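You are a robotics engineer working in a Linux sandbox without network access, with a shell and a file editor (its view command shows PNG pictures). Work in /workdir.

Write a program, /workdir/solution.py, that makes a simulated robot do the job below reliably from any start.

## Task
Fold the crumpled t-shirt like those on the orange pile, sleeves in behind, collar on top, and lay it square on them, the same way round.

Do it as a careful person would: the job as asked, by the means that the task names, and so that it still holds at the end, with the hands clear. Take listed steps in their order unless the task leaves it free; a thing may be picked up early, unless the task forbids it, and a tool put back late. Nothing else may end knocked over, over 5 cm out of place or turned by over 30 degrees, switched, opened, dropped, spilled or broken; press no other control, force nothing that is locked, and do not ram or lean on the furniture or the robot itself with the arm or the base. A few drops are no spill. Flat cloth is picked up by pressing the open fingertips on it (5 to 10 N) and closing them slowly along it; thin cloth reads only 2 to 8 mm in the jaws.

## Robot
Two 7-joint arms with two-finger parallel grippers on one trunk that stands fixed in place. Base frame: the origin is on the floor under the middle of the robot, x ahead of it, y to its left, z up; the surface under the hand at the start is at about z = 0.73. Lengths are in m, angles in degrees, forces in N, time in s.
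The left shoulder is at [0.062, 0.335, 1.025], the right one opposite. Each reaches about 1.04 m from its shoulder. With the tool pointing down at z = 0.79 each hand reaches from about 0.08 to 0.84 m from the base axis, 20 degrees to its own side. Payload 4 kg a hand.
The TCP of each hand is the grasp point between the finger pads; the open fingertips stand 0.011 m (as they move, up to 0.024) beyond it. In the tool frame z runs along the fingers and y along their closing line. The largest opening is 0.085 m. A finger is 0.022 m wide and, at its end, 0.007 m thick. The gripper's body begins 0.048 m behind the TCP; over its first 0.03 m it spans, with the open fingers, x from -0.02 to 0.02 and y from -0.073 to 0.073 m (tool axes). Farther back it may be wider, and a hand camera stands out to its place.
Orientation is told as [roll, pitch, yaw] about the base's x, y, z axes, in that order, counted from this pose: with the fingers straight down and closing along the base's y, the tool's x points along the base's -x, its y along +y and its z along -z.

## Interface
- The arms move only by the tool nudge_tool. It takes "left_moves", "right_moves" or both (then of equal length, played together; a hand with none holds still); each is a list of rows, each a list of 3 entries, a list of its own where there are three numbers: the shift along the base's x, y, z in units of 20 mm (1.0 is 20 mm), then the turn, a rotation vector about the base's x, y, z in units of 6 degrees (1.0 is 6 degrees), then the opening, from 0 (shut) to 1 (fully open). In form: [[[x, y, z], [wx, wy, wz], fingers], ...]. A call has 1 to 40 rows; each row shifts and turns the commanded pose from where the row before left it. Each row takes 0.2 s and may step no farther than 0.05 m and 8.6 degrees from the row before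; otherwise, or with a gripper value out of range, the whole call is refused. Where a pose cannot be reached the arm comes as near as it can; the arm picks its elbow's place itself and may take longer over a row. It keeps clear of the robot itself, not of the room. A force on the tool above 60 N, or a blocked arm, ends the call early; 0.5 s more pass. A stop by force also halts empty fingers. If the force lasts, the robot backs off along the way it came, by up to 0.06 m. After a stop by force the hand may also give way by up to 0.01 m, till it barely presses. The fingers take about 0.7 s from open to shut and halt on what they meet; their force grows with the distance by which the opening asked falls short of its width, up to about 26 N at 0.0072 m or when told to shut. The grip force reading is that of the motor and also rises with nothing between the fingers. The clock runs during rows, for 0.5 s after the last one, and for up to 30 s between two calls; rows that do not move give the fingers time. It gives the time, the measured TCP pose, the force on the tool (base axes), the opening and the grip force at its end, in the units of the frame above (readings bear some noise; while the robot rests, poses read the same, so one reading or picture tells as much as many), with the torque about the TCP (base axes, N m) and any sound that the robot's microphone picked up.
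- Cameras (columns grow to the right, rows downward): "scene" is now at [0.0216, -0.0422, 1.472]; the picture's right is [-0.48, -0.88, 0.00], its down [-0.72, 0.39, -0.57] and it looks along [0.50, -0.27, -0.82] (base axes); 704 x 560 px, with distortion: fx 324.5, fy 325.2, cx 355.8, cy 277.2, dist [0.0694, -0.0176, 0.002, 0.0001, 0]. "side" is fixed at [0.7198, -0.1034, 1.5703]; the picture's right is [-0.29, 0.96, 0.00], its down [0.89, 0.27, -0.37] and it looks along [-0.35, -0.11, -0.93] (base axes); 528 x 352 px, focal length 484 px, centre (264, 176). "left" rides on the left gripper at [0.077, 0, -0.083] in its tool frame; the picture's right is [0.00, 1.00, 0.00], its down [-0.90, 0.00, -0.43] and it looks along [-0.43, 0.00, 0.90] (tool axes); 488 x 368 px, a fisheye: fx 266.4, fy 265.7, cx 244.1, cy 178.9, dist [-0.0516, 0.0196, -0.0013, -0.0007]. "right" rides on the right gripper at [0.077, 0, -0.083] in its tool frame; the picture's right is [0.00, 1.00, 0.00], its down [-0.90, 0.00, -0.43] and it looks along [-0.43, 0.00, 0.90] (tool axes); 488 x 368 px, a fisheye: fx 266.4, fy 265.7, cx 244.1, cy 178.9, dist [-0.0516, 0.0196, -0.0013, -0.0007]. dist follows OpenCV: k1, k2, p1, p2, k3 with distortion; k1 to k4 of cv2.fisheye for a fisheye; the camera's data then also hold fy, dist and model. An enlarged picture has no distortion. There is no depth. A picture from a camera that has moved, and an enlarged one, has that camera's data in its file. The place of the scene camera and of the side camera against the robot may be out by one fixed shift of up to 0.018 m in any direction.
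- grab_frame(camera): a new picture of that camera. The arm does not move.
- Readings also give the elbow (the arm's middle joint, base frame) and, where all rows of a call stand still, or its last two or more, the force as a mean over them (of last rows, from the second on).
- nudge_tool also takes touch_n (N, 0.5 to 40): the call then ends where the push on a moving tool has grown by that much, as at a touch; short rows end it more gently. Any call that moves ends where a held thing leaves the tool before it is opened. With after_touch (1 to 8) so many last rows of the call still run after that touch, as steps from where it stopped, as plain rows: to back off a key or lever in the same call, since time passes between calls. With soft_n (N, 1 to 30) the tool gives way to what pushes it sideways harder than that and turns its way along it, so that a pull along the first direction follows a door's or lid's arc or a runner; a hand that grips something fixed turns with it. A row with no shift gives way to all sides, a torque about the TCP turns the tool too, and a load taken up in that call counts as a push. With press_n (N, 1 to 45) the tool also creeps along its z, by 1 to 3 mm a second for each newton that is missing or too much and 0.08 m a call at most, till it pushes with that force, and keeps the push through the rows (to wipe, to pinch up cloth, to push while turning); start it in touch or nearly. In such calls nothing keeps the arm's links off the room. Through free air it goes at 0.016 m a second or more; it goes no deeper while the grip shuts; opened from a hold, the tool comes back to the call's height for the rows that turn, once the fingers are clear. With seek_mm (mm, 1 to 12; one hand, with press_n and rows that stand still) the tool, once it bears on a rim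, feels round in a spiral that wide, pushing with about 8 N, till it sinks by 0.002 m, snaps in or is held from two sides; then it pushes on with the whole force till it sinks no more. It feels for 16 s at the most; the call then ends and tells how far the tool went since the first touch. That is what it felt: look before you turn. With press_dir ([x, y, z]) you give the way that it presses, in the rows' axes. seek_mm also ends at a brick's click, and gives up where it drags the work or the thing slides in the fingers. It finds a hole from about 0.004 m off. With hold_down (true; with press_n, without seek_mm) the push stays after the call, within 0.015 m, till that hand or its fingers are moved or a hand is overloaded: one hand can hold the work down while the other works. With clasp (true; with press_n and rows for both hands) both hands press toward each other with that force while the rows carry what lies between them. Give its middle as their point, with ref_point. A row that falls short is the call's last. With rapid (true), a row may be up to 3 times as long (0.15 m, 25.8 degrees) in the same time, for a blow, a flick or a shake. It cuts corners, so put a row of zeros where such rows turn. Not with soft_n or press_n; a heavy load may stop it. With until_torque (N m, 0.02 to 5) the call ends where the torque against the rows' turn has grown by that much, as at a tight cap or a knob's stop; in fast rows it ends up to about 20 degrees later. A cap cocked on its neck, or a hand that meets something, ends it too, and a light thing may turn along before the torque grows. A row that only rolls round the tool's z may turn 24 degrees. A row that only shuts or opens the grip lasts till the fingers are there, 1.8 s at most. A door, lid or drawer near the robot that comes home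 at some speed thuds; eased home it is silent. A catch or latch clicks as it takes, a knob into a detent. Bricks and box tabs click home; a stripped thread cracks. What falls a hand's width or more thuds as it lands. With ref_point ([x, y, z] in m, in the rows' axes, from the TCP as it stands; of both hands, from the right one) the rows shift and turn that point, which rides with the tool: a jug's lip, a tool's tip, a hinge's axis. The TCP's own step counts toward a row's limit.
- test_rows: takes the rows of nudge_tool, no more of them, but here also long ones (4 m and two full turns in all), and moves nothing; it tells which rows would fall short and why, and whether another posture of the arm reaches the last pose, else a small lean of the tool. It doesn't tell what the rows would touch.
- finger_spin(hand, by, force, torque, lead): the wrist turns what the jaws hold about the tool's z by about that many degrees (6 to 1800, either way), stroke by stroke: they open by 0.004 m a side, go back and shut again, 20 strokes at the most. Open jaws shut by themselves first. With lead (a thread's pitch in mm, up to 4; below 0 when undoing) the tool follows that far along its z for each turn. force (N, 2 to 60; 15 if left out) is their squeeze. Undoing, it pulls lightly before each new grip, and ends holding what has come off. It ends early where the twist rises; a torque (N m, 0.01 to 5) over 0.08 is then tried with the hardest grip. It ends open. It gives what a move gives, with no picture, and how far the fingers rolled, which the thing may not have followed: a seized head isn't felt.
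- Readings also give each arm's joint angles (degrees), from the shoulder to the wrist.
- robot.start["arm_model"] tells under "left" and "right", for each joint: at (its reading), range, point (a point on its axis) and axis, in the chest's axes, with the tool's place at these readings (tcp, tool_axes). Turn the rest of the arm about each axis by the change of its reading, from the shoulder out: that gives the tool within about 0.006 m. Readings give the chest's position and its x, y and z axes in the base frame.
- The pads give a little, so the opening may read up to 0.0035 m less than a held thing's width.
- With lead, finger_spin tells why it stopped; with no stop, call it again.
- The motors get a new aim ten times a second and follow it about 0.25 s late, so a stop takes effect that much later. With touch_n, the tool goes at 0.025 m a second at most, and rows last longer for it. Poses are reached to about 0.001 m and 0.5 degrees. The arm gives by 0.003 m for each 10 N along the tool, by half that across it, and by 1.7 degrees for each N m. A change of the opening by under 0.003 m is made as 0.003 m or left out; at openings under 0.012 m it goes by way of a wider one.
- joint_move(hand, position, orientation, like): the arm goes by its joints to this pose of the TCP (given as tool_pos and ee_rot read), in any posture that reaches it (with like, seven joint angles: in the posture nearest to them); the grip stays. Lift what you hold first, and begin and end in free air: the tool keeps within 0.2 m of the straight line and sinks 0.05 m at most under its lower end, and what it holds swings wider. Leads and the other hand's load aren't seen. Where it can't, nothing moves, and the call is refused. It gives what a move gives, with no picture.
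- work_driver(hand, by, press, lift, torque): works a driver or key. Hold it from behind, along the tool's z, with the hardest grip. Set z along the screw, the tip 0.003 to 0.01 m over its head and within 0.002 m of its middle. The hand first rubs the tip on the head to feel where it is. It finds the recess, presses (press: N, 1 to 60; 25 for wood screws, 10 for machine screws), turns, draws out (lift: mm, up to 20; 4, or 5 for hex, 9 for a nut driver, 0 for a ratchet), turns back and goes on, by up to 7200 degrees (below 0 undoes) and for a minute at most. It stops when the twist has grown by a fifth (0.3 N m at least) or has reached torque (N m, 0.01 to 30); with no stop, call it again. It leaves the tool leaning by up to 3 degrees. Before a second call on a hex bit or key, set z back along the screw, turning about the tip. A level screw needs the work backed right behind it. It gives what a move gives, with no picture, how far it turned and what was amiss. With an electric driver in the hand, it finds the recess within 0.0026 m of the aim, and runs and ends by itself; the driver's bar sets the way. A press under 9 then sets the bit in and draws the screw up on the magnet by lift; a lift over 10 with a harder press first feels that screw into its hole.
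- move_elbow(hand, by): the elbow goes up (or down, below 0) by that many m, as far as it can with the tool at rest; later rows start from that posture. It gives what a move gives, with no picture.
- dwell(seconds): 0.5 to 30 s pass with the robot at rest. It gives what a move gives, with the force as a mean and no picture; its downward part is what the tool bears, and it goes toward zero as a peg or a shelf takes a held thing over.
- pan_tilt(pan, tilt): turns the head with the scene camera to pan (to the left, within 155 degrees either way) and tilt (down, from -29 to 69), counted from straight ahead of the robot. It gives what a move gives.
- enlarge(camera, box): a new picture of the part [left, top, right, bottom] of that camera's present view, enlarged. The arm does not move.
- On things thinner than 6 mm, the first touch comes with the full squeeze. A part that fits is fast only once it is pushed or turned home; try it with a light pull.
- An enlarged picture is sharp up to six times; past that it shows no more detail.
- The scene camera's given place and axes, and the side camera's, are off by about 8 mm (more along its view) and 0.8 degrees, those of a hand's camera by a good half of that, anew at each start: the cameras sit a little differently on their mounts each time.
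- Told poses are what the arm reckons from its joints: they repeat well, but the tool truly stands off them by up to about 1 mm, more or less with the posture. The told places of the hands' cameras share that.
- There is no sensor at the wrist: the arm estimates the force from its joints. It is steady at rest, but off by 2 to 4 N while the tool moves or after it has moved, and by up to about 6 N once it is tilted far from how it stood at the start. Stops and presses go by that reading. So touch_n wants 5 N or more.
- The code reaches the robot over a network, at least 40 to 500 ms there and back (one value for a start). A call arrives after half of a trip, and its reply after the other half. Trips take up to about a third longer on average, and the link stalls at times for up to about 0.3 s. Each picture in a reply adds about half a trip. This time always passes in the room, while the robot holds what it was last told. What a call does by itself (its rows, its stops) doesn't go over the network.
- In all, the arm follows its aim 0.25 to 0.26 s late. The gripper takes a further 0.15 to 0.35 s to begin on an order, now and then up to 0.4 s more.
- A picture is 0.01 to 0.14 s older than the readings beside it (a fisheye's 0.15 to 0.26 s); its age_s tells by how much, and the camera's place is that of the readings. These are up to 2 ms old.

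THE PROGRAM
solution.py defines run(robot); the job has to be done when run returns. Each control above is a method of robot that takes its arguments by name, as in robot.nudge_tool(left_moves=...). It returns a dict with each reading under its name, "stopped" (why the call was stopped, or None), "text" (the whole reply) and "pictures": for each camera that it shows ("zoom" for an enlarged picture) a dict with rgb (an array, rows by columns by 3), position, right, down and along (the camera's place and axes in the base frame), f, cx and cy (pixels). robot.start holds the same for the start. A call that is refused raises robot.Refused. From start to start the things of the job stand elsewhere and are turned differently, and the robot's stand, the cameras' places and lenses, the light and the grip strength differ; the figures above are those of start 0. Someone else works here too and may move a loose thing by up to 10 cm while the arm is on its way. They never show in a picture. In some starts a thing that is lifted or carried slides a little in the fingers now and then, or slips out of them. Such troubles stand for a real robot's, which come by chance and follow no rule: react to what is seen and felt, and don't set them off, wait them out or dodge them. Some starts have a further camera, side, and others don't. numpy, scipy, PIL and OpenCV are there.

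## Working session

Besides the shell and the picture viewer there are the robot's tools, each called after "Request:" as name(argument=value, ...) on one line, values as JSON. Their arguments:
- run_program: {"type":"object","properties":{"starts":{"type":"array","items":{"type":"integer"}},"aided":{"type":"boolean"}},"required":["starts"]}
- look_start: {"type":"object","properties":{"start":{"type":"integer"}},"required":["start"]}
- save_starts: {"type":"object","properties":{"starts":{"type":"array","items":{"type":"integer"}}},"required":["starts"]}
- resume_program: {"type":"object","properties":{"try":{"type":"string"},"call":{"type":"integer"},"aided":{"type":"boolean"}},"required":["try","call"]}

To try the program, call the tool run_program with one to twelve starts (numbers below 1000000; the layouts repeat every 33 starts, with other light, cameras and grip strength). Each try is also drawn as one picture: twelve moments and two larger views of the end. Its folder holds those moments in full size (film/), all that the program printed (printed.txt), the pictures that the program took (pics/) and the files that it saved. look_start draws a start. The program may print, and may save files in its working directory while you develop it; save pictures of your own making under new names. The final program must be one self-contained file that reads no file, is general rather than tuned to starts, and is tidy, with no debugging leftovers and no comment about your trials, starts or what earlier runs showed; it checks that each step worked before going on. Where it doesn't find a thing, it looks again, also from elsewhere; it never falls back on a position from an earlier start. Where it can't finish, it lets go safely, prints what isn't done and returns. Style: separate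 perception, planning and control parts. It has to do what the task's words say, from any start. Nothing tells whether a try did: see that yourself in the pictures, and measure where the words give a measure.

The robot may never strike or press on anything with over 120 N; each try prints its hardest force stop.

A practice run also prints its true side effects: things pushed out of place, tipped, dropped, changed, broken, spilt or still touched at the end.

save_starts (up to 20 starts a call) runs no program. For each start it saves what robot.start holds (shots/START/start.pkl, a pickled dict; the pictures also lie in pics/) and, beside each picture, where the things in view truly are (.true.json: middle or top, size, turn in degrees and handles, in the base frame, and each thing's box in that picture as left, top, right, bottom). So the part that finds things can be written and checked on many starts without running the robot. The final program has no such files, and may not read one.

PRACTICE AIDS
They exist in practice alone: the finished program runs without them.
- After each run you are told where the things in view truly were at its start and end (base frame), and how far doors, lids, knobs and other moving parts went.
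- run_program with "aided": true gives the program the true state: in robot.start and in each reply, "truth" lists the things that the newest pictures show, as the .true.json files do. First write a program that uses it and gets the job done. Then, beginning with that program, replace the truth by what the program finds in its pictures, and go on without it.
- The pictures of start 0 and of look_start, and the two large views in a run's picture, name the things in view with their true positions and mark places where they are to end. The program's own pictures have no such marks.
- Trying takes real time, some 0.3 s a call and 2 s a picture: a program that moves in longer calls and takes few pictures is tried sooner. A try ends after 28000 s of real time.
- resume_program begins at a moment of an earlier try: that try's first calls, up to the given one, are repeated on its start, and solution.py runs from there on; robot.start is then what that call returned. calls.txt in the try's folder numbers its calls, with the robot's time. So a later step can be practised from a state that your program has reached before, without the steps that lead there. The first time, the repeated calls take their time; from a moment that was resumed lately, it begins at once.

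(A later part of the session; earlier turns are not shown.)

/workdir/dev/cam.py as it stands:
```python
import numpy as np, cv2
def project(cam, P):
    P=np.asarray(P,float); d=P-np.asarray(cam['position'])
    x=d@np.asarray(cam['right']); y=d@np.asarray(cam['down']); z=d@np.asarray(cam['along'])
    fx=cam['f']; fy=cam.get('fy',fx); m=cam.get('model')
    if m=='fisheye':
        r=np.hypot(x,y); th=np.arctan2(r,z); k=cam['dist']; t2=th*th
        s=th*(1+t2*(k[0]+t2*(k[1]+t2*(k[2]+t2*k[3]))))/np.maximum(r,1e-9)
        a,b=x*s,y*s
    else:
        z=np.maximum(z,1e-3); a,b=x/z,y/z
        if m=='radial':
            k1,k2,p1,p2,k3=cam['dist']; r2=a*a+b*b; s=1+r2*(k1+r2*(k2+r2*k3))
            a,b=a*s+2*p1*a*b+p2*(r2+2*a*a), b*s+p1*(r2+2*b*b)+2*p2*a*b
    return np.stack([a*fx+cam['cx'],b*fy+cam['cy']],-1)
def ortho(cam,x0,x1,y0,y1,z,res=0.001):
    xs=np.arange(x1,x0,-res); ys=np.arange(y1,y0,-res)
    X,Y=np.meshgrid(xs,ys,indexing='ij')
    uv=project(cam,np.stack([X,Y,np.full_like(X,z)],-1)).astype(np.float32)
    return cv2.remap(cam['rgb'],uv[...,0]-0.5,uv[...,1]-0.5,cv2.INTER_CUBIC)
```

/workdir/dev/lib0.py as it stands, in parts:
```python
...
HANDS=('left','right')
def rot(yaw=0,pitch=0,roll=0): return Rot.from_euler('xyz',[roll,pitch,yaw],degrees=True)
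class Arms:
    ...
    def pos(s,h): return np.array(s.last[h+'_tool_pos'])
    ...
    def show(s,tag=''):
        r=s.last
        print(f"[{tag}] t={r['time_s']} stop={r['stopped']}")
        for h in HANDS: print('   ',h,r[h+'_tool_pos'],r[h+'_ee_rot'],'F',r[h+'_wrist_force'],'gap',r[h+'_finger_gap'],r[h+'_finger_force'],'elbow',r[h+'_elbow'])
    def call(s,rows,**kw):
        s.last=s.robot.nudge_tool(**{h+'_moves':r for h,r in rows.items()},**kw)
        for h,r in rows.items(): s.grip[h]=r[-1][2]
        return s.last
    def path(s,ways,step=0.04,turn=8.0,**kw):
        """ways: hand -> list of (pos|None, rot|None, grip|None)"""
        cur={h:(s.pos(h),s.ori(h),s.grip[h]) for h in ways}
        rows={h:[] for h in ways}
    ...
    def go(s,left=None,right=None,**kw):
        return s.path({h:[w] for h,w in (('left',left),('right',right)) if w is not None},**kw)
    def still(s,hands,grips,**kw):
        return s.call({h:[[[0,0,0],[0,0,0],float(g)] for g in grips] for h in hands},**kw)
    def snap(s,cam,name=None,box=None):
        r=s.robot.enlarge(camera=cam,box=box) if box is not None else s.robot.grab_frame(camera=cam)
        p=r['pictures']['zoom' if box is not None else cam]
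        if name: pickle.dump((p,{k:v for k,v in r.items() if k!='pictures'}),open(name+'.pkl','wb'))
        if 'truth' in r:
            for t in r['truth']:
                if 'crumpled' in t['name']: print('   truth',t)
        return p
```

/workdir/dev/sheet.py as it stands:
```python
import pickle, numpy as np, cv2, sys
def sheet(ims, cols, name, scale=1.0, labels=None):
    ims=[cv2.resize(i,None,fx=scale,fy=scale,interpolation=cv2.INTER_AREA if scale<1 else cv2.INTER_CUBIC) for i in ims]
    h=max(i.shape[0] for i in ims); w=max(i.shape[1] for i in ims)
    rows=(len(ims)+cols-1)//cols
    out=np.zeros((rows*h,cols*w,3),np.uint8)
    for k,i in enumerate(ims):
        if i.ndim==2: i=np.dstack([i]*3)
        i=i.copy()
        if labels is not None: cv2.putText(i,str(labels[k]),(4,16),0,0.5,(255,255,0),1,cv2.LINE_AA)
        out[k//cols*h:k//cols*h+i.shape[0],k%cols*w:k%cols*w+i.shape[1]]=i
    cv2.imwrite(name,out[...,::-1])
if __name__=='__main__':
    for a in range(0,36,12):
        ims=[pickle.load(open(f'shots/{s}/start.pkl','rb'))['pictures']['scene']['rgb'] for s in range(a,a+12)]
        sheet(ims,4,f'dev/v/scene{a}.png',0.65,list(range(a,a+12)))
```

```bash
cd /workdir; ls runs/004_start0 runs/004_start0/pics; cat runs/004_start0/calls.txt; grep -v "^\(left\|right\|chest\|head\)" runs/004_start0/printed.txt | cut -c1-220 | head -60
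```

```text
runs/004_start0:
a_right.pkl
a_rightz.pkl
b_right.pkl
c_scene.pkl
c_zoom.pkl
calls.txt
film
film.png
pics
printed.txt
solution.py

runs/004_start0/pics:
000_left.json
000_left.png
000_right.json
000_right.png
000_scene.json
000_scene.png
000_side.json
000_side.png
002_right.json
002_right.png
003_zoom.json
003_zoom.png
006_right.json
006_right.png
009_scene.json
009_scene.png
010_zoom.json
010_zoom.png
1 3.2 s nudge_tool
2 3.5 s grab_frame
3 3.9 s enlarge
4 6.2 s nudge_tool
5 6.5 s grab_frame
6 9.0 s nudge_tool
7 10.5 s pan_tilt
8 10.7 s grab_frame
9 11.1 s enlarge
10 13.8 s nudge_tool
11 16.1 s nudge_tool
12 17.5 s nudge_tool
13 18.9 s nudge_tool
14 20.8 s nudge_tool
15 22.1 s nudge_tool
16 24.3 s nudge_tool
17 26.2 s nudge_tool
18 27.5 s nudge_tool
19 29.6 s nudge_tool
dict_keys(['stopped', 'text', 'time_s', 'left_tool_pos', 'left_ee_rot', 'left_wrist_force', 'left_torque', 'left_finger_gap', 'left_finger_force', 'left_joint angles', 'left_elbow', 'right_tool_pos', 'right_ee_rot', 'rig
[{'name': 'crumpled t-shirt', 'centre': [0.604, -0.153, 0.75], 'corners': [[0.652, -0.257, 0.732], [0.685, -0.088, 0.738], [0.558, -0.097, 0.765], [0.553, -0.264, 0.752]], 'top_z': 0.791, 'own_corners': [[0.652, -0.257, 
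[a] t=3.2 stop=None
    left [0.4495, 0.2498, 1.0] [0.0, -0.1, 0.0] F [0.3, -1.1, 0.9] gap 0.0851 0.1 elbow [0.1738, 0.3419, 1.4298]
    right [0.6196, -0.1595, 0.9298] [-0.1, 0.0, 0.0] F [-0.6, 0.5, -0.5] gap 0.0851 0.0 elbow [0.3121, -0.123, 1.291]
time_s: 3.2
   truth {'name': 'crumpled t-shirt', 'centre': [0.604, -0.153, 0.75], 'corners': [[0.652, -0.257, 0.732], [0.685, -0.088, 0.738], [0.558, -0.097, 0.765], [0.553, -0.264, 0.752]], 'top_z': 0.791, 'own_corners': [[0.652, 
2.460245370864868
   truth {'name': 'crumpled t-shirt', 'centre': [0.604, -0.153, 0.75], 'corners': [[0.652, -0.257, 0.732], [0.685, -0.088, 0.738], [0.558, -0.097, 0.765], [0.553, -0.264, 0.752]], 'top_z': 0.791, 'own_corners': [[0.652, 
3.232872486114502
[b] t=6.2 stop=None
    left [0.4495, 0.2497, 1.0] [0.0, -0.1, -0.1] F [0.3, -1.2, 1.1] gap 0.0851 0.1 elbow [0.173, 0.342, 1.43]
    right [0.6207, -0.4302, 0.9296] [0.1, 0.0, 0.1] F [-0.3, 0.8, 1.7] gap 0.0851 0.0 elbow [0.367, -0.2582, 1.3039]
4.3167455196380615
   truth {'name': 'crumpled t-shirt', 'centre': [0.604, -0.153, 0.75], 'corners': [[0.652, -0.257, 0.732], [0.685, -0.088, 0.738], [0.558, -0.097, 0.765], [0.553, -0.264, 0.752]], 'top_z': 0.791, 'own_corners': [[0.652, 
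time_s: 10.5
7.431774854660034
   truth {'name': 'crumpled t-shirt', 'centre': [0.604, -0.153, 0.75], 'corners': [[0.652, -0.257, 0.732], [0.685, -0.088, 0.738], [0.558, -0.097, 0.765], [0.553, -0.264, 0.752]], 'top_z': 0.791, 'own_corners': [[0.652, 
   truth {'name': 'crumpled t-shirt', 'centre': [0.604, -0.153, 0.75], 'corners': [[0.652, -0.257, 0.732], [0.685, -0.088, 0.738], [0.558, -0.097, 0.765], [0.553, -0.264, 0.752]], 'top_z': 0.791, 'own_corners': [[0.652, 
[c] t=13.8 stop=None
    left [0.4006, 0.0002, 0.7692] [0.1, 0.0, -0.1] F [-0.1, -0.1, 0.2] gap 0.0851 0.0 elbow [0.301, 0.1639, 1.3271]
    right [0.4511, -0.43, 1.0002] [-0.1, 0.0, 0.0] F [-1.6, 0.8, 0.8] gap 0.0851 0.0 elbow [0.214, -0.247, 1.4071]
[touch] t=16.1 stop=stopped in row 2 (left hand): the force on the tool changed by as much as was asked; the commanded pose now lies on the row's line, as far along as the tool got
    left [0.4, -0.0008, 0.7406] [0.0, -0.1, -0.1] F [-0.2, 0.2, 0.5] gap 0.0851 0.6 elbow [0.3133, 0.1519, 1.311]
    right [0.451, -0.43, 1.0002] [-0.1, 0.0, 0.0] F [-1.5, 0.9, 1.2] gap 0.0851 0.0 elbow [0.214, -0.247, 1.4071]
time_s: 16.1
stopped in row 2 (left hand): the force on the tool changed by as much as was asked; the commanded pose now lies on the row's line, as far along as the tool got
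[rest] t=17.5 stop=None
    left [0.4001, -0.0008, 0.7406] [0.0, -0.1, -0.1] F [-0.2, 0.0, 0.0] gap 0.0851 0.2 elbow [0.3133, 0.1519, 1.311]
    right [0.451, -0.43, 1.0002] [-0.1, 0.0, 0.0] F [-1.5, 1.0, 1.2] gap 0.0851 0.0 elbow [0.214, -0.247, 1.4071]
[c] t=18.9 stop=None
    left [0.4002, 0.0004, 0.7701] [-0.2, -0.2, 0.0] F [0.8, -1.7, 0.0] gap 0.0 20.2 elbow [0.3019, 0.1671, 1.3278]
    right [0.4511, -0.43, 1.0002] [-0.1, 0.0, 0.0] F [-1.3, 1.0, 0.8] gap 0.0851 0.1 elbow [0.214, -0.247, 1.4071]
[touch] t=20.8 stop=stopped in row 2 (left hand): the force on the tool changed by as much as was asked; the commanded pose now lies on the row's line, as far along as the tool got
    left [0.4002, 0.0007, 0.7536] [-0.1, -0.1, 0.0] F [1.1, -0.8, 0.5] gap 0.0 20.2 elbow [0.3092, 0.161, 1.319]
    right [0.451, -0.43, 1.0002] [-0.1, 0.0, 0.0] F [-0.7, 0.7, 1.7] gap 0.0851 0.0 elbow [0.214, -0.247, 1.4071]
time_s: 20.8
stopped in row 2 (left hand): the force on the tool changed by as much as was asked; the commanded pose now lies on the row's line, as far along as the tool got
[rest] t=22.1 stop=None
    left [0.4005, 0.0005, 0.7536] [-0.1, -0.1, 0.0] F [1.5, -1.0, 0.0] gap 0.0 20.2 elbow [0.3092, 0.161, 1.319]
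    right [0.451, -0.43, 1.0002] [-0.1, 0.0, 0.0] F [-0.7, 0.7, 1.6] gap 0.0851 0.1 elbow [0.214, -0.247, 1.4071]
[c] t=24.3 stop=None
    left [0.6495, 0.0998, 0.7697] [-0.2, 0.1, 0.0] F [-0.1, -1.5, 0.3] gap 0.0 21.0 elbow [0.418, 0.2491, 1.231]
    right [0.451, -0.43, 1.0002] [-0.1, 0.0, 0.0] F [0.0, 0.2, 0.3] gap 0.0851 0.1 elbow [0.2141, -0.247, 1.4081]
[touch] t=26.2 stop=stopped in row 2 (left hand): the force on the tool changed by as much as was asked; the commanded pose now lies on the row's line, as far along as the tool got
    left [0.6493, 0.0999, 0.7539] [-0.1, -0.1, 0.0] F [1.3, -0.5, 0.9] gap 0.0 20.5 elbow [0.4211, 0.247, 1.2241]
    right [0.451, -0.43, 1.0002] [-0.1, 0.0, 0.0] F [-0.6, 0.2, 1.5] gap 0.0851 0.2 elbow [0.214, -0.247, 1.407]
time_s: 26.2
stopped in row 2 (left hand): the force on the tool changed by as much as was asked; the commanded pose now lies on the row's line, as far along as the tool got
[rest] t=27.5 stop=None
    left [0.6494, 0.0998, 0.7539] [-0.1, -0.2, 0.0] F [1.7, -0.9, 0.4] gap 0.0 20.5 elbow [0.4211, 0.247, 1.2241]
    right [0.451, -0.43, 1.0002] [-0.1, 0.0, 0.0] F [-0.7, 0.3, 1.4] gap 0.0851 0.0 elbow [0.214, -0.247, 1.407]
[c] t=29.6 stop=None
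    left [0.4991, 0.0998, 0.9005] [-0.1, -0.3, 0.0] F [-0.8, -0.4, -0.3] gap 0.0 20.4 elbow [0.2951, 0.279, 1.3701]
    right [0.4511, -0.43, 1.0001] [-0.1, 0.0, 0.0] F [-0.4, 0.0, 0.5] gap 0.0851 0.0 elbow [0.214, -0.247, 1.407]
21.382439136505127
```

View /workdir/runs/004_start0/film.png

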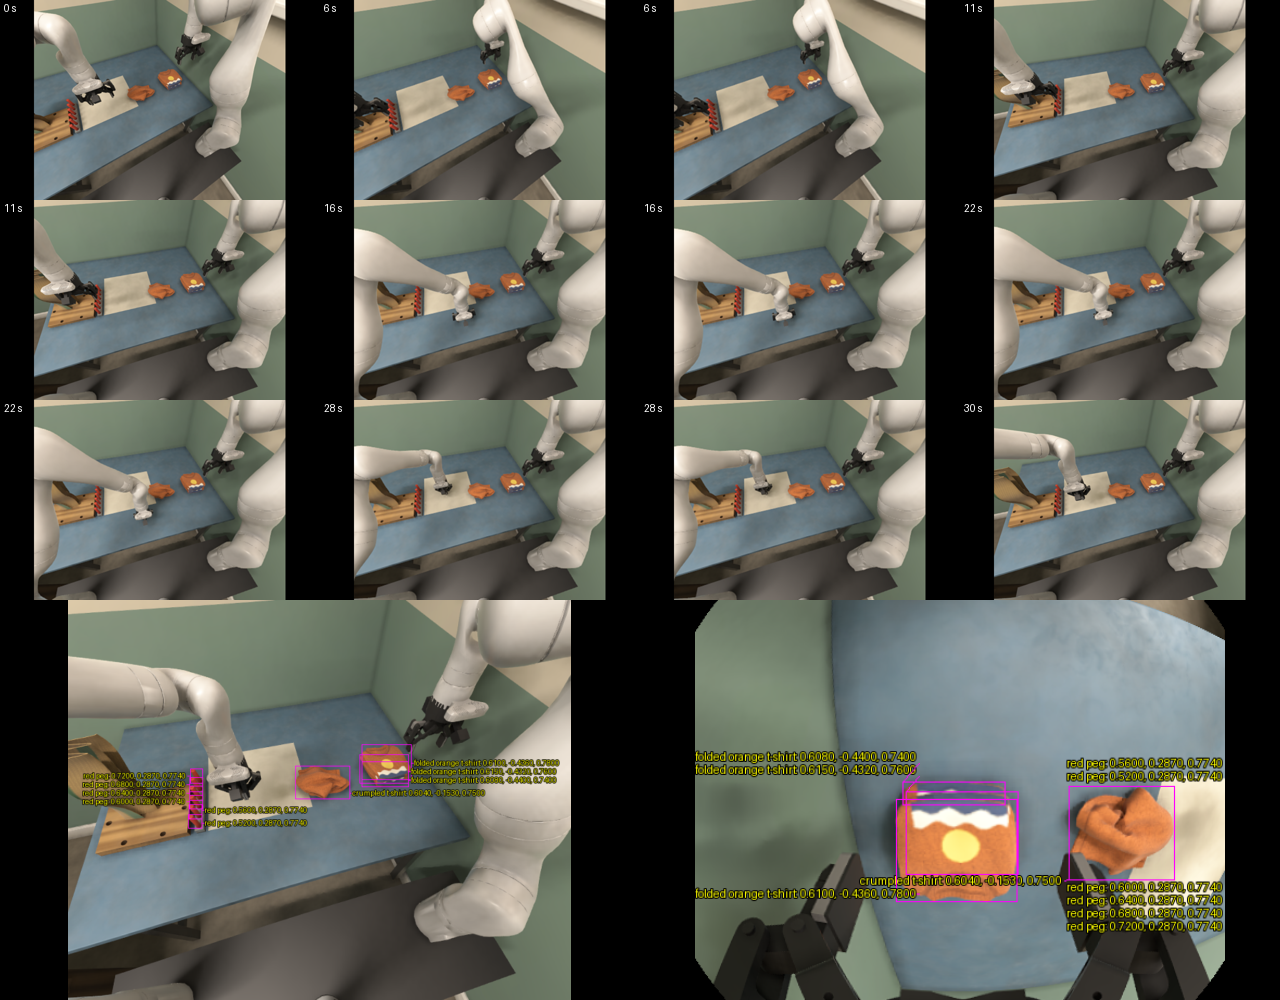

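```bash
cd /workdir && cat > dev/show.py <<'E'
import sys,glob,cv2,os
sys.path.insert(0,'/workdir/dev')
from sheet import sheet
run=sys.argv[1]
if not os.path.isdir(run): run=sorted(glob.glob(f'/workdir/runs/{run}*'))[-1]
cols=int(sys.argv[2]); sc=float(sys.argv[3])
pats=sys.argv[4:] or ['']
fs=[f for p in pats for f in sorted(glob.glob(f'{run}/pics/*{p}*.png')) if p or not os.path.basename(f).startswith('000')]
ims=[cv2.imread(f)[...,::-1] for f in fs]
print([(os.path.basename(f),i.shape) for f,i in zip(fs,ims)])
ims=[cv2.resize(i,None,fx=704/i.shape[1],fy=704/i.shape[1],interpolation=cv2.INTER_AREA) if i.shape[1]>704 else i for i in ims]
sheet(ims,cols,'/workdir/dev/v/a.png',sc,[os.path.basename(f)[:-4] for f in fs])
E
python3 dev/show.py 004 3 0.9; cat runs/004_start0/pics/010_zoom.json
```

```text
[('002_right.png', (368, 488, 3)), ('003_zoom.png', (488, 488, 3)), ('006_right.png', (368, 488, 3)), ('009_scene.png', (560, 704, 3)), ('010_zoom.png', (563, 704, 3))]
{"position": [0.0293, -0.023, 1.472], "right": [-0.2602, -0.9656, 0.0], "down": [-0.7911, 0.2132, -0.5734], "along": [0.5536, -0.1492, -0.8193], "f": 1909.4, "cx": 374.1, "cy": 452.3, "age_s": 0.051}
```

View /workdir/dev/v/a.png

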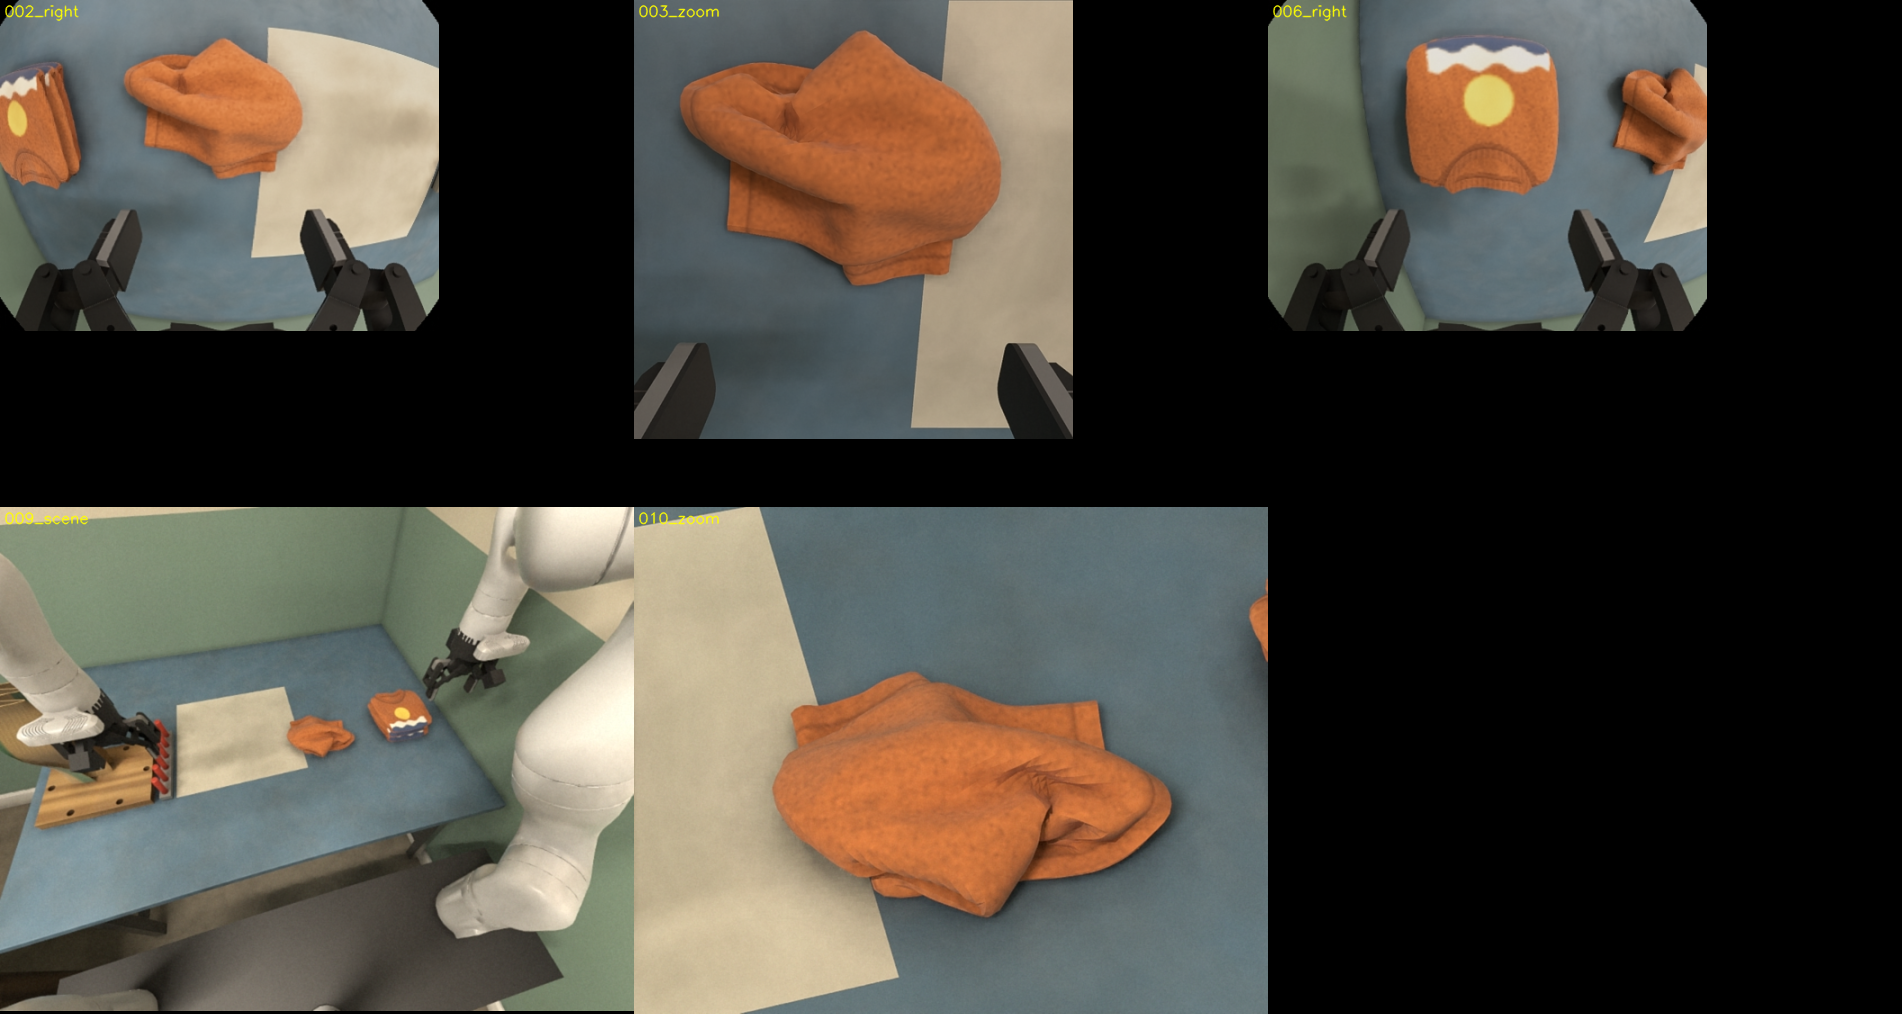

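```bash
cd /workdir && cat >> dev/lib0.py <<'E'
    def zoom(s,P,size,name=None,cam='scene'):
        c=s.cams.get(cam) if hasattr(s,'cams') else None
        if c is None:
            c=s.snap(cam); s.cams={cam:c} if cam in('scene','side') else {}
        uv=project(c,P); d=np.linalg.norm(np.array(P)-c['position']); h=size/2/d*c['f']
        H,W=c['rgb'].shape[:2]
        box=[max(0,uv[0]-h*1.25),max(0,uv[1]-h),min(W,uv[0]+h*1.25),min(H,uv[1]+h)]
        return s.snap(cam,name,box=[int(b) for b in box])
    def head(s,pan,tilt):
        s.robot.pan_tilt(pan=pan,tilt=tilt); s.cams={}
    def pinch(s,pts,open_=0.45,press=6,n=6,zt=0.73):
        """pts: hand -> (x,y,yaw)"""
        s.path({h:[([p[0],p[1],max(s.pos(h)[2],0.83)],rot(p[2]),open_),([p[0],p[1],zt+0.035],)] for h,p in pts.items()})
        s.path({h:[([p[0],p[1],zt+0.024],)] for h,p in pts.items()})
        s.still(list(pts),[open_]*4+list(np.linspace(open_,0,n+1)[1:])+[0,0],press_n=press); s.show('pinched')
E
cat dev/cam.py >> dev/lib0.py
cat > dev/e1.py <<'E'
def run(robot):
    A=Arms(robot)
    t0=time.time()
    A.head(-8,50)
    A.go(left=([0.40,0.25,1.0],),right=([0.64,-0.245,0.90],None,0.45)); A.show('a')
    A.pinch({'right':(0.642,-0.243,0)}); print(A.last['text']); print(time.time()-t0)
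    A.snap('right')
    A.go(right=([0.64,-0.243,0.85],),step=0.02); A.show('lift'); print(time.time()-t0)
    A.snap('right')
    A.zoom([0.6,-0.2,0.8],0.4)
    A.go(right=([0.60,-0.15,1.0],),step=0.02); A.show('lift'); print(time.time()-t0)
    A.zoom([0.6,-0.15,0.87],0.45)
    A.go(right=([0.55,-0.1,1.25],),step=0.02); A.show('lift'); print(time.time()-t0)
    A.zoom([0.55,-0.1,1.0],0.6)
    A.go(right=(None,rot(60))); A.show('turn')
    A.zoom([0.55,-0.1,1.0],0.6)
    A.go(right=(None,rot(120))); A.show('turn')
    A.zoom([0.55,-0.1,1.0],0.6)
    A.go(right=(None,rot(180))); A.show('turn')
    A.zoom([0.55,-0.1,1.0],0.6)
    print(time.time()-t0)
E
cat dev/lib0.py dev/e1.py > solution.py
```

```text
(no output)
```

Request:
run_program(starts=[0], aided=true)

```text
start 0: the program ran to its end; ended at 35 s after 20 calls; force stops 0; side effects: shirt is still touched; picture: runs/005_start0/film.png
truly, at the start (base frame, m): crumpled t-shirt middle [0.604, -0.153, 0.75], its own corners (two of the hem, then the upper outer ends) [[0.652, -0.257, 0.732], [0.564, -0.174, 0.731], [0.611, -0.087, 0.731], [0.682, -0.17, 0.737]], the middle of its top edge [0.62, -0.197, 0.742], 27% lying open; folded orange t-shirt middle [0.61, -0.436, 0.78], turned -90.0 degrees; folded orange t-shirt middle [0.615, -0.432, 0.76], turned -89.0 degrees; red peg middle [0.52, 0.287, 0.774], turned -90.0 degrees; red peg middle [0.56, 0.287, 0.774], turned -90.0 degrees; folded orange t-shirt middle [0.608, -0.44, 0.74], turned -91.0 degrees; red peg middle [0.6, 0.287, 0.774], turned -90.0 degrees; red peg middle [0.64, 0.287, 0.774], turned -90.0 degrees; red peg middle [0.68, 0.287, 0.774], turned -90.0 degrees; red peg middle [0.72, 0.287, 0.774], turned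 -90.0 degrees
truly, at the end (base frame, m): crumpled t-shirt middle [0.584, -0.126, 0.899], its own corners (two of the hem, then the upper outer ends) [[0.556, -0.124, 1.112], [0.559, -0.059, 0.908], [0.576, -0.156, 0.731], [0.556, -0.079, 0.846]], the middle of its top edge [0.59, -0.191, 0.78], 12% lying open; red peg middle [0.52, 0.287, 0.774], turned -90.0 degrees; red peg middle [0.56, 0.287, 0.774], turned -90.0 degrees; red peg middle [0.6, 0.287, 0.774], turned -90.0 degrees; red peg middle [0.64, 0.287, 0.774], turned -90.0 degrees; red peg middle [0.68, 0.287, 0.774], turned -90.0 degrees; red peg middle [0.72, 0.287, 0.774], turned -90.0 degrees
, -0.202, 0.749]}
[lift] t=26.1 stop=None
    left [0.4001, 0.2501, 1.001] [0.0, -0.1, 0.0] F [0.2, -0.3, 0.5] gap 0.0851 0.1 elbow [0.127, 0.339, 1.44]
    right [0.5712, -0.1248, 1.1328] [0.0, -0.6, 0.2] F [-0.5, 0.6, 0.7] gap 0.0034 25.2 elbow [0.289, -0.1071, 1.2981]
73.02708745002747
   truth {'name': 'crumpled t-shirt', 'centre': [0.557, -0.126, 0.902], 'corners': [[0.638, -0.136, 0.849], [0.536, -0.066, 0.786], [0.495, -0.094, 0.788], [0.601, -0.181, 0.918]], 'top_z': 1.124, 'own_corners': [[0.583, -0.126, 1.112], [0.612, -0.173, 0.914], [0.53, -0.1, 0.731], [0.605, -0.163, 0.847]], 'lies_open': 0.12, 'neck': [0.52, -0.071, 0.783]}
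[turn] t=28.8 stop=None
    left [0.4001, 0.2501, 1.001] [0.0, -0.1, -0.1] F [0.3, -0.3, 0.6] gap 0.0851 0.0 elbow [0.127, 0.339, 1.44]
    right [0.5722, -0.1253, 1.1324] [0.1, -0.2, 59.8] F [-0.6, 0.2, -0.3] gap 0.0034 26.1 elbow [0.278, -0.1401, 1.3311]
   truth {'name': 'crumpled t-shirt', 'centre': [0.564, -0.135, 0.9], 'corners': [[0.633, -0.153, 0.914], [0.629, -0.089, 0.849], [0.509, -0.1, 0.785], [0.524, -0.175, 0.847]], 'top_z': 1.124, 'own_corners': [[0.579, -0.114, 1.112], [0.637, -0.14, 0.91], [0.535, -0.117, 0.731], [0.62, -0.13, 0.846]], 'lies_open': 0.12, 'neck': [0.502, -0.114, 0.781]}
[turn] t=31.5 stop=None
    left [0.4001, 0.2501, 1.001] [0.0, -0.1, 0.0] F [0.2, -0.3, 0.5] gap 0.0851 0.1 elbow [0.127, 0.339, 1.44]
    right [0.572, -0.1247, 1.1335] [0.0, 0.1, 120.0] F [-0.1, 1.5, 0.3] gap 0.0034 26.0 elbow [0.2759, -0.156, 1.3411]
   truth {'name': 'crumpled t-shirt', 'centre': [0.577, -0.136, 0.899], 'corners': [[0.63, -0.081, 0.916], [0.575, -0.057, 0.849], [0.517, -0.162, 0.784], [0.587, -0.192, 0.847]], 'top_z': 1.124, 'own_corners': [[0.565, -0.112, 1.112], [0.624, -0.08, 0.909], [0.547, -0.146, 0.731], [0.603, -0.088, 0.846]], 'lies_open': 0.12, 'neck': [0.526, -0.175, 0.78]}
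[turn] t=34.2 stop=None
    left [0.4002, 0.2501, 1.001] [0.0, -0.1, -0.1] F [0.5, -0.3, 0.5] gap 0.0851 0.0 elbow [0.127, 0.339, 1.44]
    right [0.5718, -0.1248, 1.1328] [0.1, 0.1, -180.0] F [0.1, 0.7, 0.7] gap 0.0034 25.4 elbow [0.2741, -0.1721, 1.351]
   truth {'name': 'crumpled t-shirt', 'centre': [0.584, -0.125, 0.899], 'corners': [[0.637, -0.145, 0.847], [0.572, -0.055, 0.912], [0.515, -0.086, 0.85], [0.574, -0.191, 0.785]], 'top_z': 1.124, 'own_corners': [[0.556, -0.124, 1.112], [0.558, -0.058, 0.909], [0.576, -0.156, 0.731], [0.557, -0.08, 0.846]], 'lies_open': 0.12, 'neck': [0.59, -0.19, 0.78]}
102.16393065452576
```

```bash
cd /workdir; python3 dev/show.py 005 4 0.7; grep -v "^\(left\|right\|chest\|head\|    left\)" runs/005_start0/printed.txt | sed "s/'corners.*'top_z/top_z/" | cut -c1-300 | head -60
```

```text
[('008_right.png', (368, 488, 3)), ('010_right.png', (368, 488, 3)), ('011_scene.png', (560, 704, 3)), ('012_zoom.png', (563, 704, 3)), ('014_zoom.png', (563, 704, 3)), ('017_zoom.png', (563, 704, 3)), ('019_zoom.png', (563, 704, 3)), ('022_zoom.png', (563, 704, 3)), ('024_zoom.png', (563, 704, 3))]
[a] t=4.6 stop=None
    right [0.6402, -0.2455, 0.9005] [-0.1, 0.2, 0.0] F [-0.4, 0.0, 1.3] gap 0.038 0.0 elbow [0.347, -0.159, 1.281]
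[pinched] t=17.4 stop=None
    right [0.6426, -0.242, 0.7556] [-0.1, -0.5, -0.1] F [-0.6, 1.3, 6.0] gap 0.0065 3.8 elbow [0.3829, -0.1401, 1.216]
time_s: 17.4
40.97295665740967
   truth {'name': 'crumpled t-shirt', 'centre': [0.604, -0.156, 0.749], top_z': 0.788, 'own_corners': [[0.655, -0.243, 0.735], [0.564, -0.174, 0.731], [0.611, -0.087, 0.731], [0.681, -0.175, 0.733]], 'lies_open': 0.26, 'neck': [0.619, -0.201, 0.743]}
[lift] t=19.6 stop=None
    right [0.6389, -0.2441, 0.8472] [-0.1, -0.3, -0.2] F [-0.2, 0.3, 0.9] gap 0.0034 25.6 elbow [0.3559, -0.15, 1.263]
49.58219838142395
   truth {'name': 'crumpled t-shirt', 'centre': [0.603, -0.157, 0.756], top_z': 0.839, 'own_corners': [[0.651, -0.244, 0.827], [0.563, -0.174, 0.731], [0.611, -0.087, 0.731], [0.681, -0.176, 0.738]], 'lies_open': 0.25, 'neck': [0.619, -0.202, 0.746]}
   truth {'name': 'crumpled t-shirt', 'centre': [0.603, -0.157, 0.756], top_z': 0.838, 'own_corners': [[0.651, -0.245, 0.827], [0.563, -0.174, 0.731], [0.611, -0.087, 0.731], [0.681, -0.176, 0.738]], 'lies_open': 0.25, 'neck': [0.619, -0.202, 0.746]}
   truth {'name': 'crumpled t-shirt', 'centre': [0.603, -0.157, 0.756], top_z': 0.838, 'own_corners': [[0.651, -0.245, 0.827], [0.563, -0.174, 0.731], [0.611, -0.087, 0.731], [0.681, -0.176, 0.738]], 'lies_open': 0.25, 'neck': [0.619, -0.202, 0.746]}
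[lift] t=23.4 stop=None
    right [0.6001, -0.1497, 1.0] [-0.1, -0.4, -0.2] F [0.2, 0.7, 0.4] gap 0.0034 25.6 elbow [0.284, -0.1291, 1.3191]
64.74863409996033
   truth {'name': 'crumpled t-shirt', 'centre': [0.603, -0.15, 0.8], top_z': 0.991, 'own_corners': [[0.612, -0.151, 0.98], [0.611, -0.253, 0.795], [0.611, -0.086, 0.731], [0.683, -0.176, 0.737]], 'lies_open': 0.16, 'neck': [0.618, -0.202, 0.749]}
[lift] t=26.1 stop=None
    right [0.5712, -0.1248, 1.1328] [0.0, -0.6, 0.2] F [-0.5, 0.6, 0.7] gap 0.0034 25.2 elbow [0.289, -0.1071, 1.2981]
73.02708745002747
   truth {'name': 'crumpled t-shirt', 'centre': [0.557, -0.126, 0.902], top_z': 1.124, 'own_corners': [[0.583, -0.126, 1.112], [0.612, -0.173, 0.914], [0.53, -0.1, 0.731], [0.605, -0.163, 0.847]], 'lies_open': 0.12, 'neck': [0.52, -0.071, 0.783]}
[turn] t=28.8 stop=None
    right [0.5722, -0.1253, 1.1324] [0.1, -0.2, 59.8] F [-0.6, 0.2, -0.3] gap 0.0034 26.1 elbow [0.278, -0.1401, 1.3311]
   truth {'name': 'crumpled t-shirt', 'centre': [0.564, -0.135, 0.9], top_z': 1.124, 'own_corners': [[0.579, -0.114, 1.112], [0.637, -0.14, 0.91], [0.535, -0.117, 0.731], [0.62, -0.13, 0.846]], 'lies_open': 0.12, 'neck': [0.502, -0.114, 0.781]}
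[turn] t=31.5 stop=None
    right [0.572, -0.1247, 1.1335] [0.0, 0.1, 120.0] F [-0.1, 1.5, 0.3] gap 0.0034 26.0 elbow [0.2759, -0.156, 1.3411]
   truth {'name': 'crumpled t-shirt', 'centre': [0.577, -0.136, 0.899], top_z': 1.124, 'own_corners': [[0.565, -0.112, 1.112], [0.624, -0.08, 0.909], [0.547, -0.146, 0.731], [0.603, -0.088, 0.846]], 'lies_open': 0.12, 'neck': [0.526, -0.175, 0.78]}
[turn] t=34.2 stop=None
    right [0.5718, -0.1248, 1.1328] [0.1, 0.1, -180.0] F [0.1, 0.7, 0.7] gap 0.0034 25.4 elbow [0.2741, -0.1721, 1.351]
   truth {'name': 'crumpled t-shirt', 'centre': [0.584, -0.125, 0.899], top_z': 1.124, 'own_corners': [[0.556, -0.124, 1.112], [0.558, -0.058, 0.909], [0.576, -0.156, 0.731], [0.557, -0.08, 0.846]], 'lies_open': 0.12, 'neck': [0.59, -0.19, 0.78]}
102.16393065452576
```

View /workdir/dev/v/a.png

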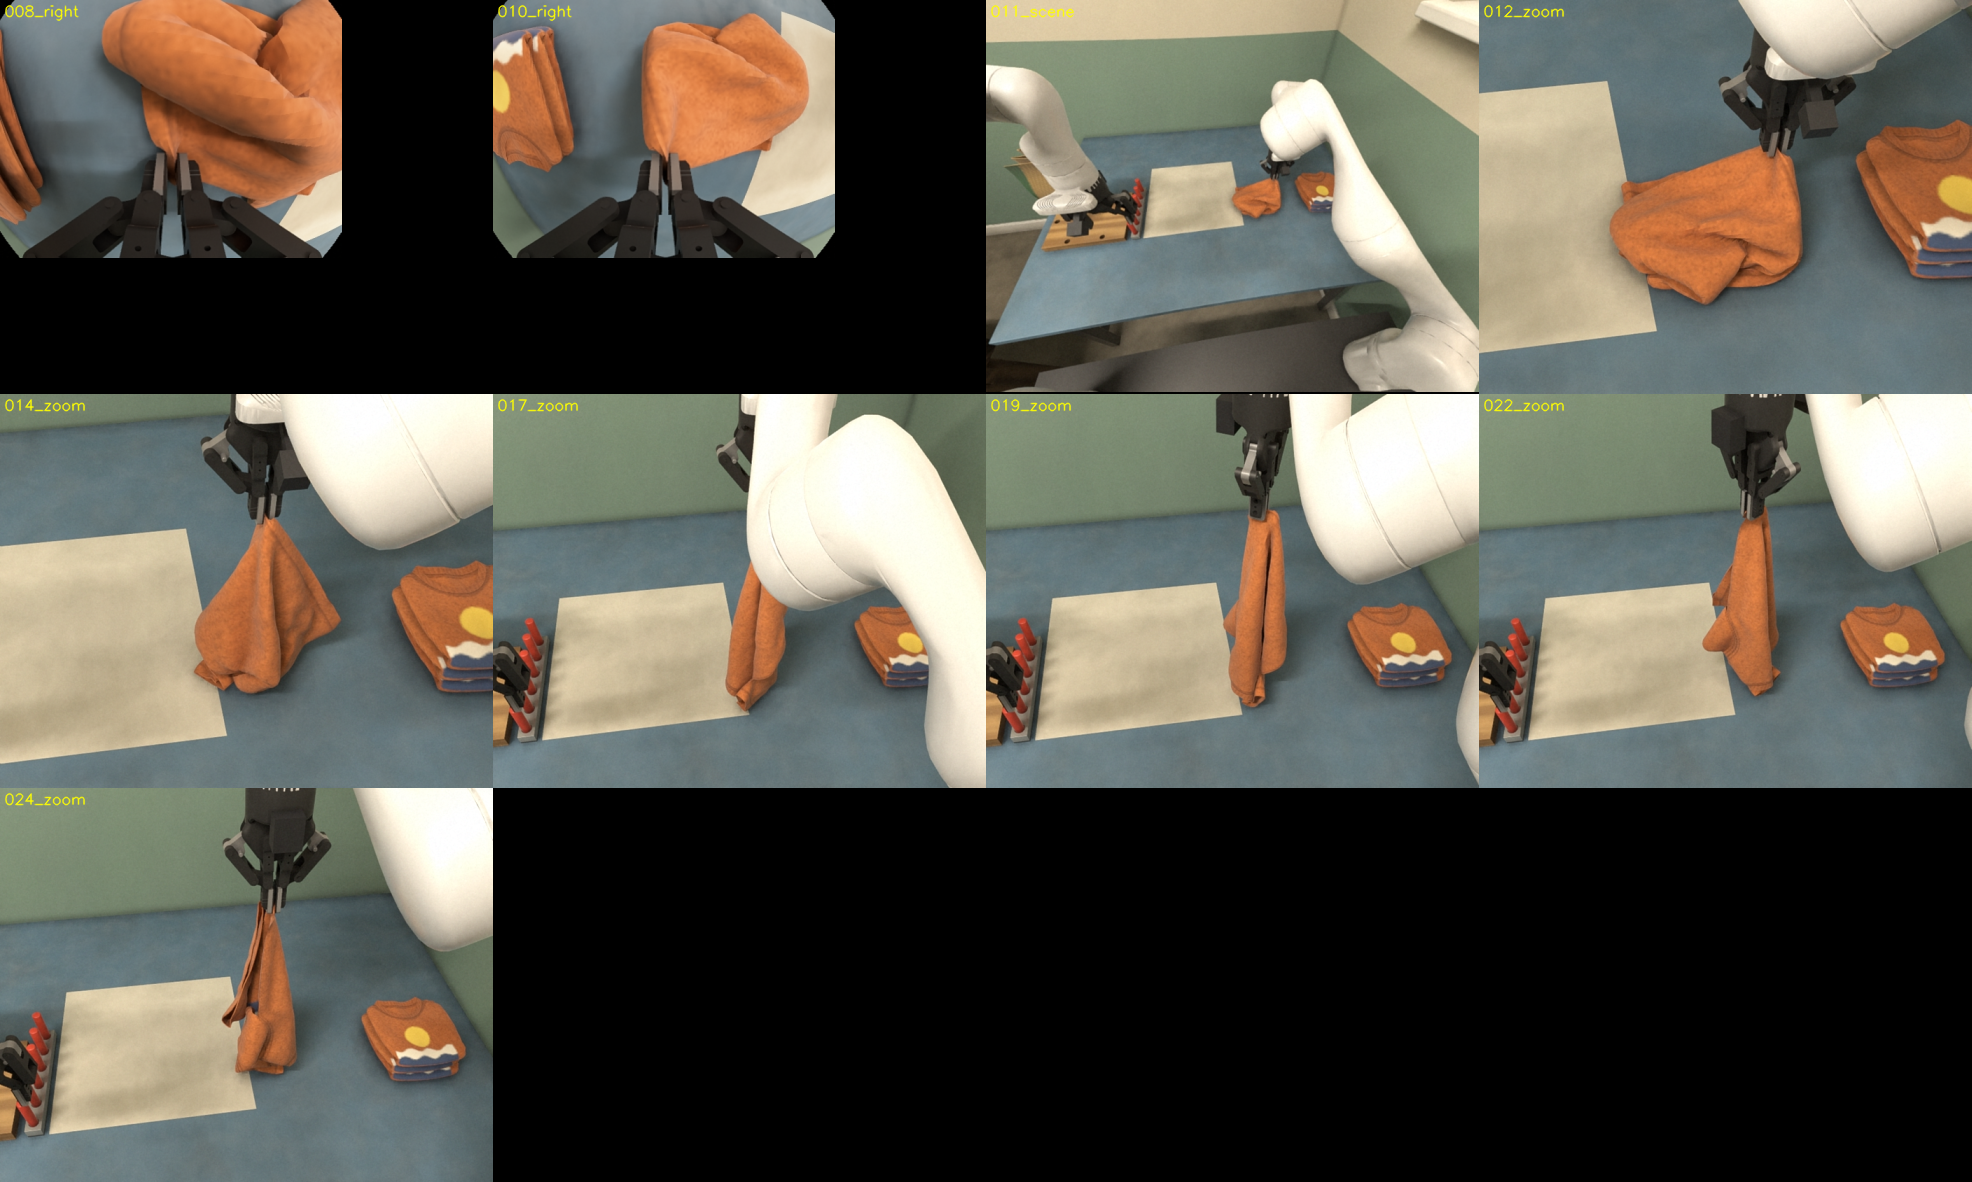

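```bash
cd /workdir && python3 - <<'E'
s=open('dev/lib0.py').read()
s=s.replace("""        if 'truth' in r:
            for t in r['truth']:
                if 'crumpled' in t['name']: print('   truth',t)
""","""        if 'truth' in r:
            for t in r['truth']:
                if 'crumpled' in t['name']: s.truth=t; print('   truth',t['own_corners'],'neck',t['neck'],'top',t['top_z'],'open',t['lies_open'],{k:v for k,v in t.items() if k not in ('name','centre','corners','top_z','own_corners','lies_open','neck','box')})
""")
s=s.replace("""        for h in HANDS: print('   ',h,r[h+'_tool_pos'],r[h+'_ee_rot'],'F',r[h+'_wrist_force'],'gap',r[h+'_finger_gap'],r[h+'_finger_force'],'elbow',r[h+'_elbow'])
""","""        for h in HANDS: print('   ',h[0],r[h+'_tool_pos'],r[h+'_ee_rot'],'F',r[h+'_wrist_force'],'gap',r[h+'_finger_gap'],r[h+'_finger_force'])
""")
s=s.replace("""        for h,r in rows.items(): s.grip[h]=r[-1][2]
""","""        for h,r in rows.items(): s.grip[h]=r[-1][2]
        note=s.last['text'].split('head pan')[-1].split('\\n')[1:]
        if note: print('   NOTE',' | '.join(note)[:300])
""")
s=s.replace("+[0,0],press_n","+[0,0,0,0],press_n")
s+='''
def tilt(deg,az,yaw):
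    """fingers lean deg from straight down toward azimuth az"""
    a=np.radians(az); return Rot.from_rotvec(np.radians(deg)*np.array([np.sin(a),-np.cos(a),0]))*rot(yaw)
'''
open('dev/lib0.py','w').write(s)
E
cat > dev/e1.py <<'E'
def run(robot):
    A=Arms(robot)
    t0=time.time()
    A.go(right=([0.50,-0.12,1.13],rot(170))); A.show('a')
    A.path({'left':[([0.45,0.2,1.0],rot(90),1),([0.5,0.10,0.96],tilt(65,-90,90),0.7)]}); A.show('b')
    A.zoom([0.5,-0.1,0.95],0.6)
    A.snap('left')
    B=np.array(A.truth['own_corners'][1]); d=np.array([0,-np.sin(np.radians(65)),-np.cos(np.radians(65))])
    A.path({'left':[(B-0.06*d,),(B-0.002*d,)]},step=0.02); A.snap('left')
    A.still(['left'],[0.4,0.2,0,0,0,0]); A.show('grip'); A.snap('left')
    A.path({'left':[([0.5,0.03,0.98],tilt(45,-90,90)),([0.5,0.08,1.08],tilt(25,-90,90))],'right':[([0.5,-0.12,1.11],),([0.5,-0.12,1.08],)]},step=0.03); A.show('spread')
    A.zoom([0.5,-0.0,0.95],0.6)
    print(time.time()-t0)
E
cat dev/lib0.py dev/e1.py > solution.py; tail -3 runs/005_start0/calls.txt
```

```text
18 31.7 s enlarge
19 34.2 s nudge_tool
20 34.5 s enlarge
```

Request:
resume_program(try="005_start0", call=20, aided=true)

```text
start 0: the program ran to its end; ended at 55 s after 11 calls; force stops 0; side effects: shirt is still touched; picture: runs/006_start0/film.png
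truly, at the start (base frame, m): crumpled t-shirt middle [0.604, -0.153, 0.75], its own corners (two of the hem, then the upper outer ends) [[0.652, -0.257, 0.732], [0.564, -0.174, 0.731], [0.611, -0.087, 0.731], [0.682, -0.17, 0.737]], the middle of its top edge [0.62, -0.197, 0.742], 27% lying open; folded orange t-shirt middle [0.61, -0.436, 0.78], turned -90.0 degrees; folded orange t-shirt middle [0.615, -0.432, 0.76], turned -89.0 degrees; red peg middle [0.52, 0.287, 0.774], turned -90.0 degrees; red peg middle [0.56, 0.287, 0.774], turned -90.0 degrees; folded orange t-shirt middle [0.608, -0.44, 0.74], turned -91.0 degrees; red peg middle [0.6, 0.287, 0.774], turned -90.0 degrees; red peg middle [0.64, 0.287, 0.774], turned -90.0 degrees; red peg middle [0.68, 0.287, 0.774], turned -90.0 degrees; red peg middle [0.72, 0.287, 0.774], turned -90.0 degrees
truly, at the end (base frame, m): crumpled t-shirt middle [0.502, -0.025, 0.904], its own corners (two of the hem, then the upper outer ends) [[0.485, -0.117, 1.059], [0.498, 0.072, 1.073], [0.523, 0.034, 0.81], [0.459, -0.136, 0.791]], the middle of its top edge [0.506, -0.007, 0.748], 16% lying open; red peg middle [0.52, 0.287, 0.774], turned -90.0 degrees; red peg middle [0.56, 0.287, 0.774], turned -90.0 degrees; red peg middle [0.6, 0.287, 0.774], turned -90.0 degrees; red peg middle [0.64, 0.287, 0.774], turned -90.0 degrees; red peg middle [0.68, 0.287, 0.774], turned -90.0 degrees; red peg middle [0.72, 0.287, 0.774], turned -90.0 degrees
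[a] t=35.7 stop=None
    l [0.4001, 0.2499, 1.0007] [0.0, 0.0, 0.0] F [0.4, -0.2, 0.7] gap 0.0851 0.1
    r [0.5002, -0.1203, 1.129] [-0.3, 0.0, 170.4] F [0.8, 0.4, 1.2] gap 0.0034 25.8
[b] t=40.7 stop=None
    l [0.5013, 0.0999, 0.9597] [-0.5, 64.7, 89.3] F [0.3, -1.0, 1.0] gap 0.0593 0.1
    r [0.5001, -0.1203, 1.1292] [-0.1, -0.1, 170.4] F [-1.0, 0.4, 1.0] gap 0.0034 25.5
   truth [[0.485, -0.117, 1.108], [0.49, -0.057, 0.904], [0.545, -0.152, 0.731], [0.492, -0.073, 0.842]] neck [0.512, -0.188, 0.776] top 1.12 open 0.12 {}
   truth [[0.485, -0.117, 1.108], [0.491, -0.057, 0.904], [0.545, -0.152, 0.731], [0.492, -0.074, 0.842]] neck [0.513, -0.188, 0.776] top 1.12 open 0.13 {}
   truth [[0.485, -0.117, 1.108], [0.49, -0.057, 0.904], [0.545, -0.152, 0.731], [0.491, -0.074, 0.842]] neck [0.514, -0.188, 0.776] top 1.12 open 0.13 {}
   truth [[0.485, -0.117, 1.108], [0.485, -0.062, 0.904], [0.545, -0.152, 0.731], [0.489, -0.075, 0.842]] neck [0.514, -0.188, 0.776] top 1.12 open 0.12 {}
[grip] t=52.4 stop=None
    l [0.4898, -0.0554, 0.9043] [-0.2, 64.8, 89.9] F [0.6, -1.4, 1.0] gap 0.0027 16.3
    r [0.5001, -0.1203, 1.1292] [-0.1, -0.1, 170.4] F [-0.2, 0.9, 0.5] gap 0.0034 25.5
   truth [[0.485, -0.117, 1.108], [0.488, -0.066, 0.905], [0.547, -0.151, 0.731], [0.48, -0.078, 0.842]] neck [0.517, -0.191, 0.777] top 1.12 open 0.12 {}
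[spread] t=55.0 stop=None
    l [0.4993, 0.0806, 1.0798] [0.2, 25.0, 90.2] F [0.4, -1.5, 0.3] gap 0.0027 15.8
    r [0.5005, -0.12, 1.0803] [0.0, -0.1, 170.4] F [-0.8, 1.2, 2.8] gap 0.0034 26.2
   truth [[0.485, -0.116, 1.059], [0.498, 0.072, 1.074], [0.518, 0.023, 0.81], [0.478, -0.156, 0.79]] neck [0.51, -0.007, 0.748] top 1.093 open 0.16 {}
74.64923572540283
```

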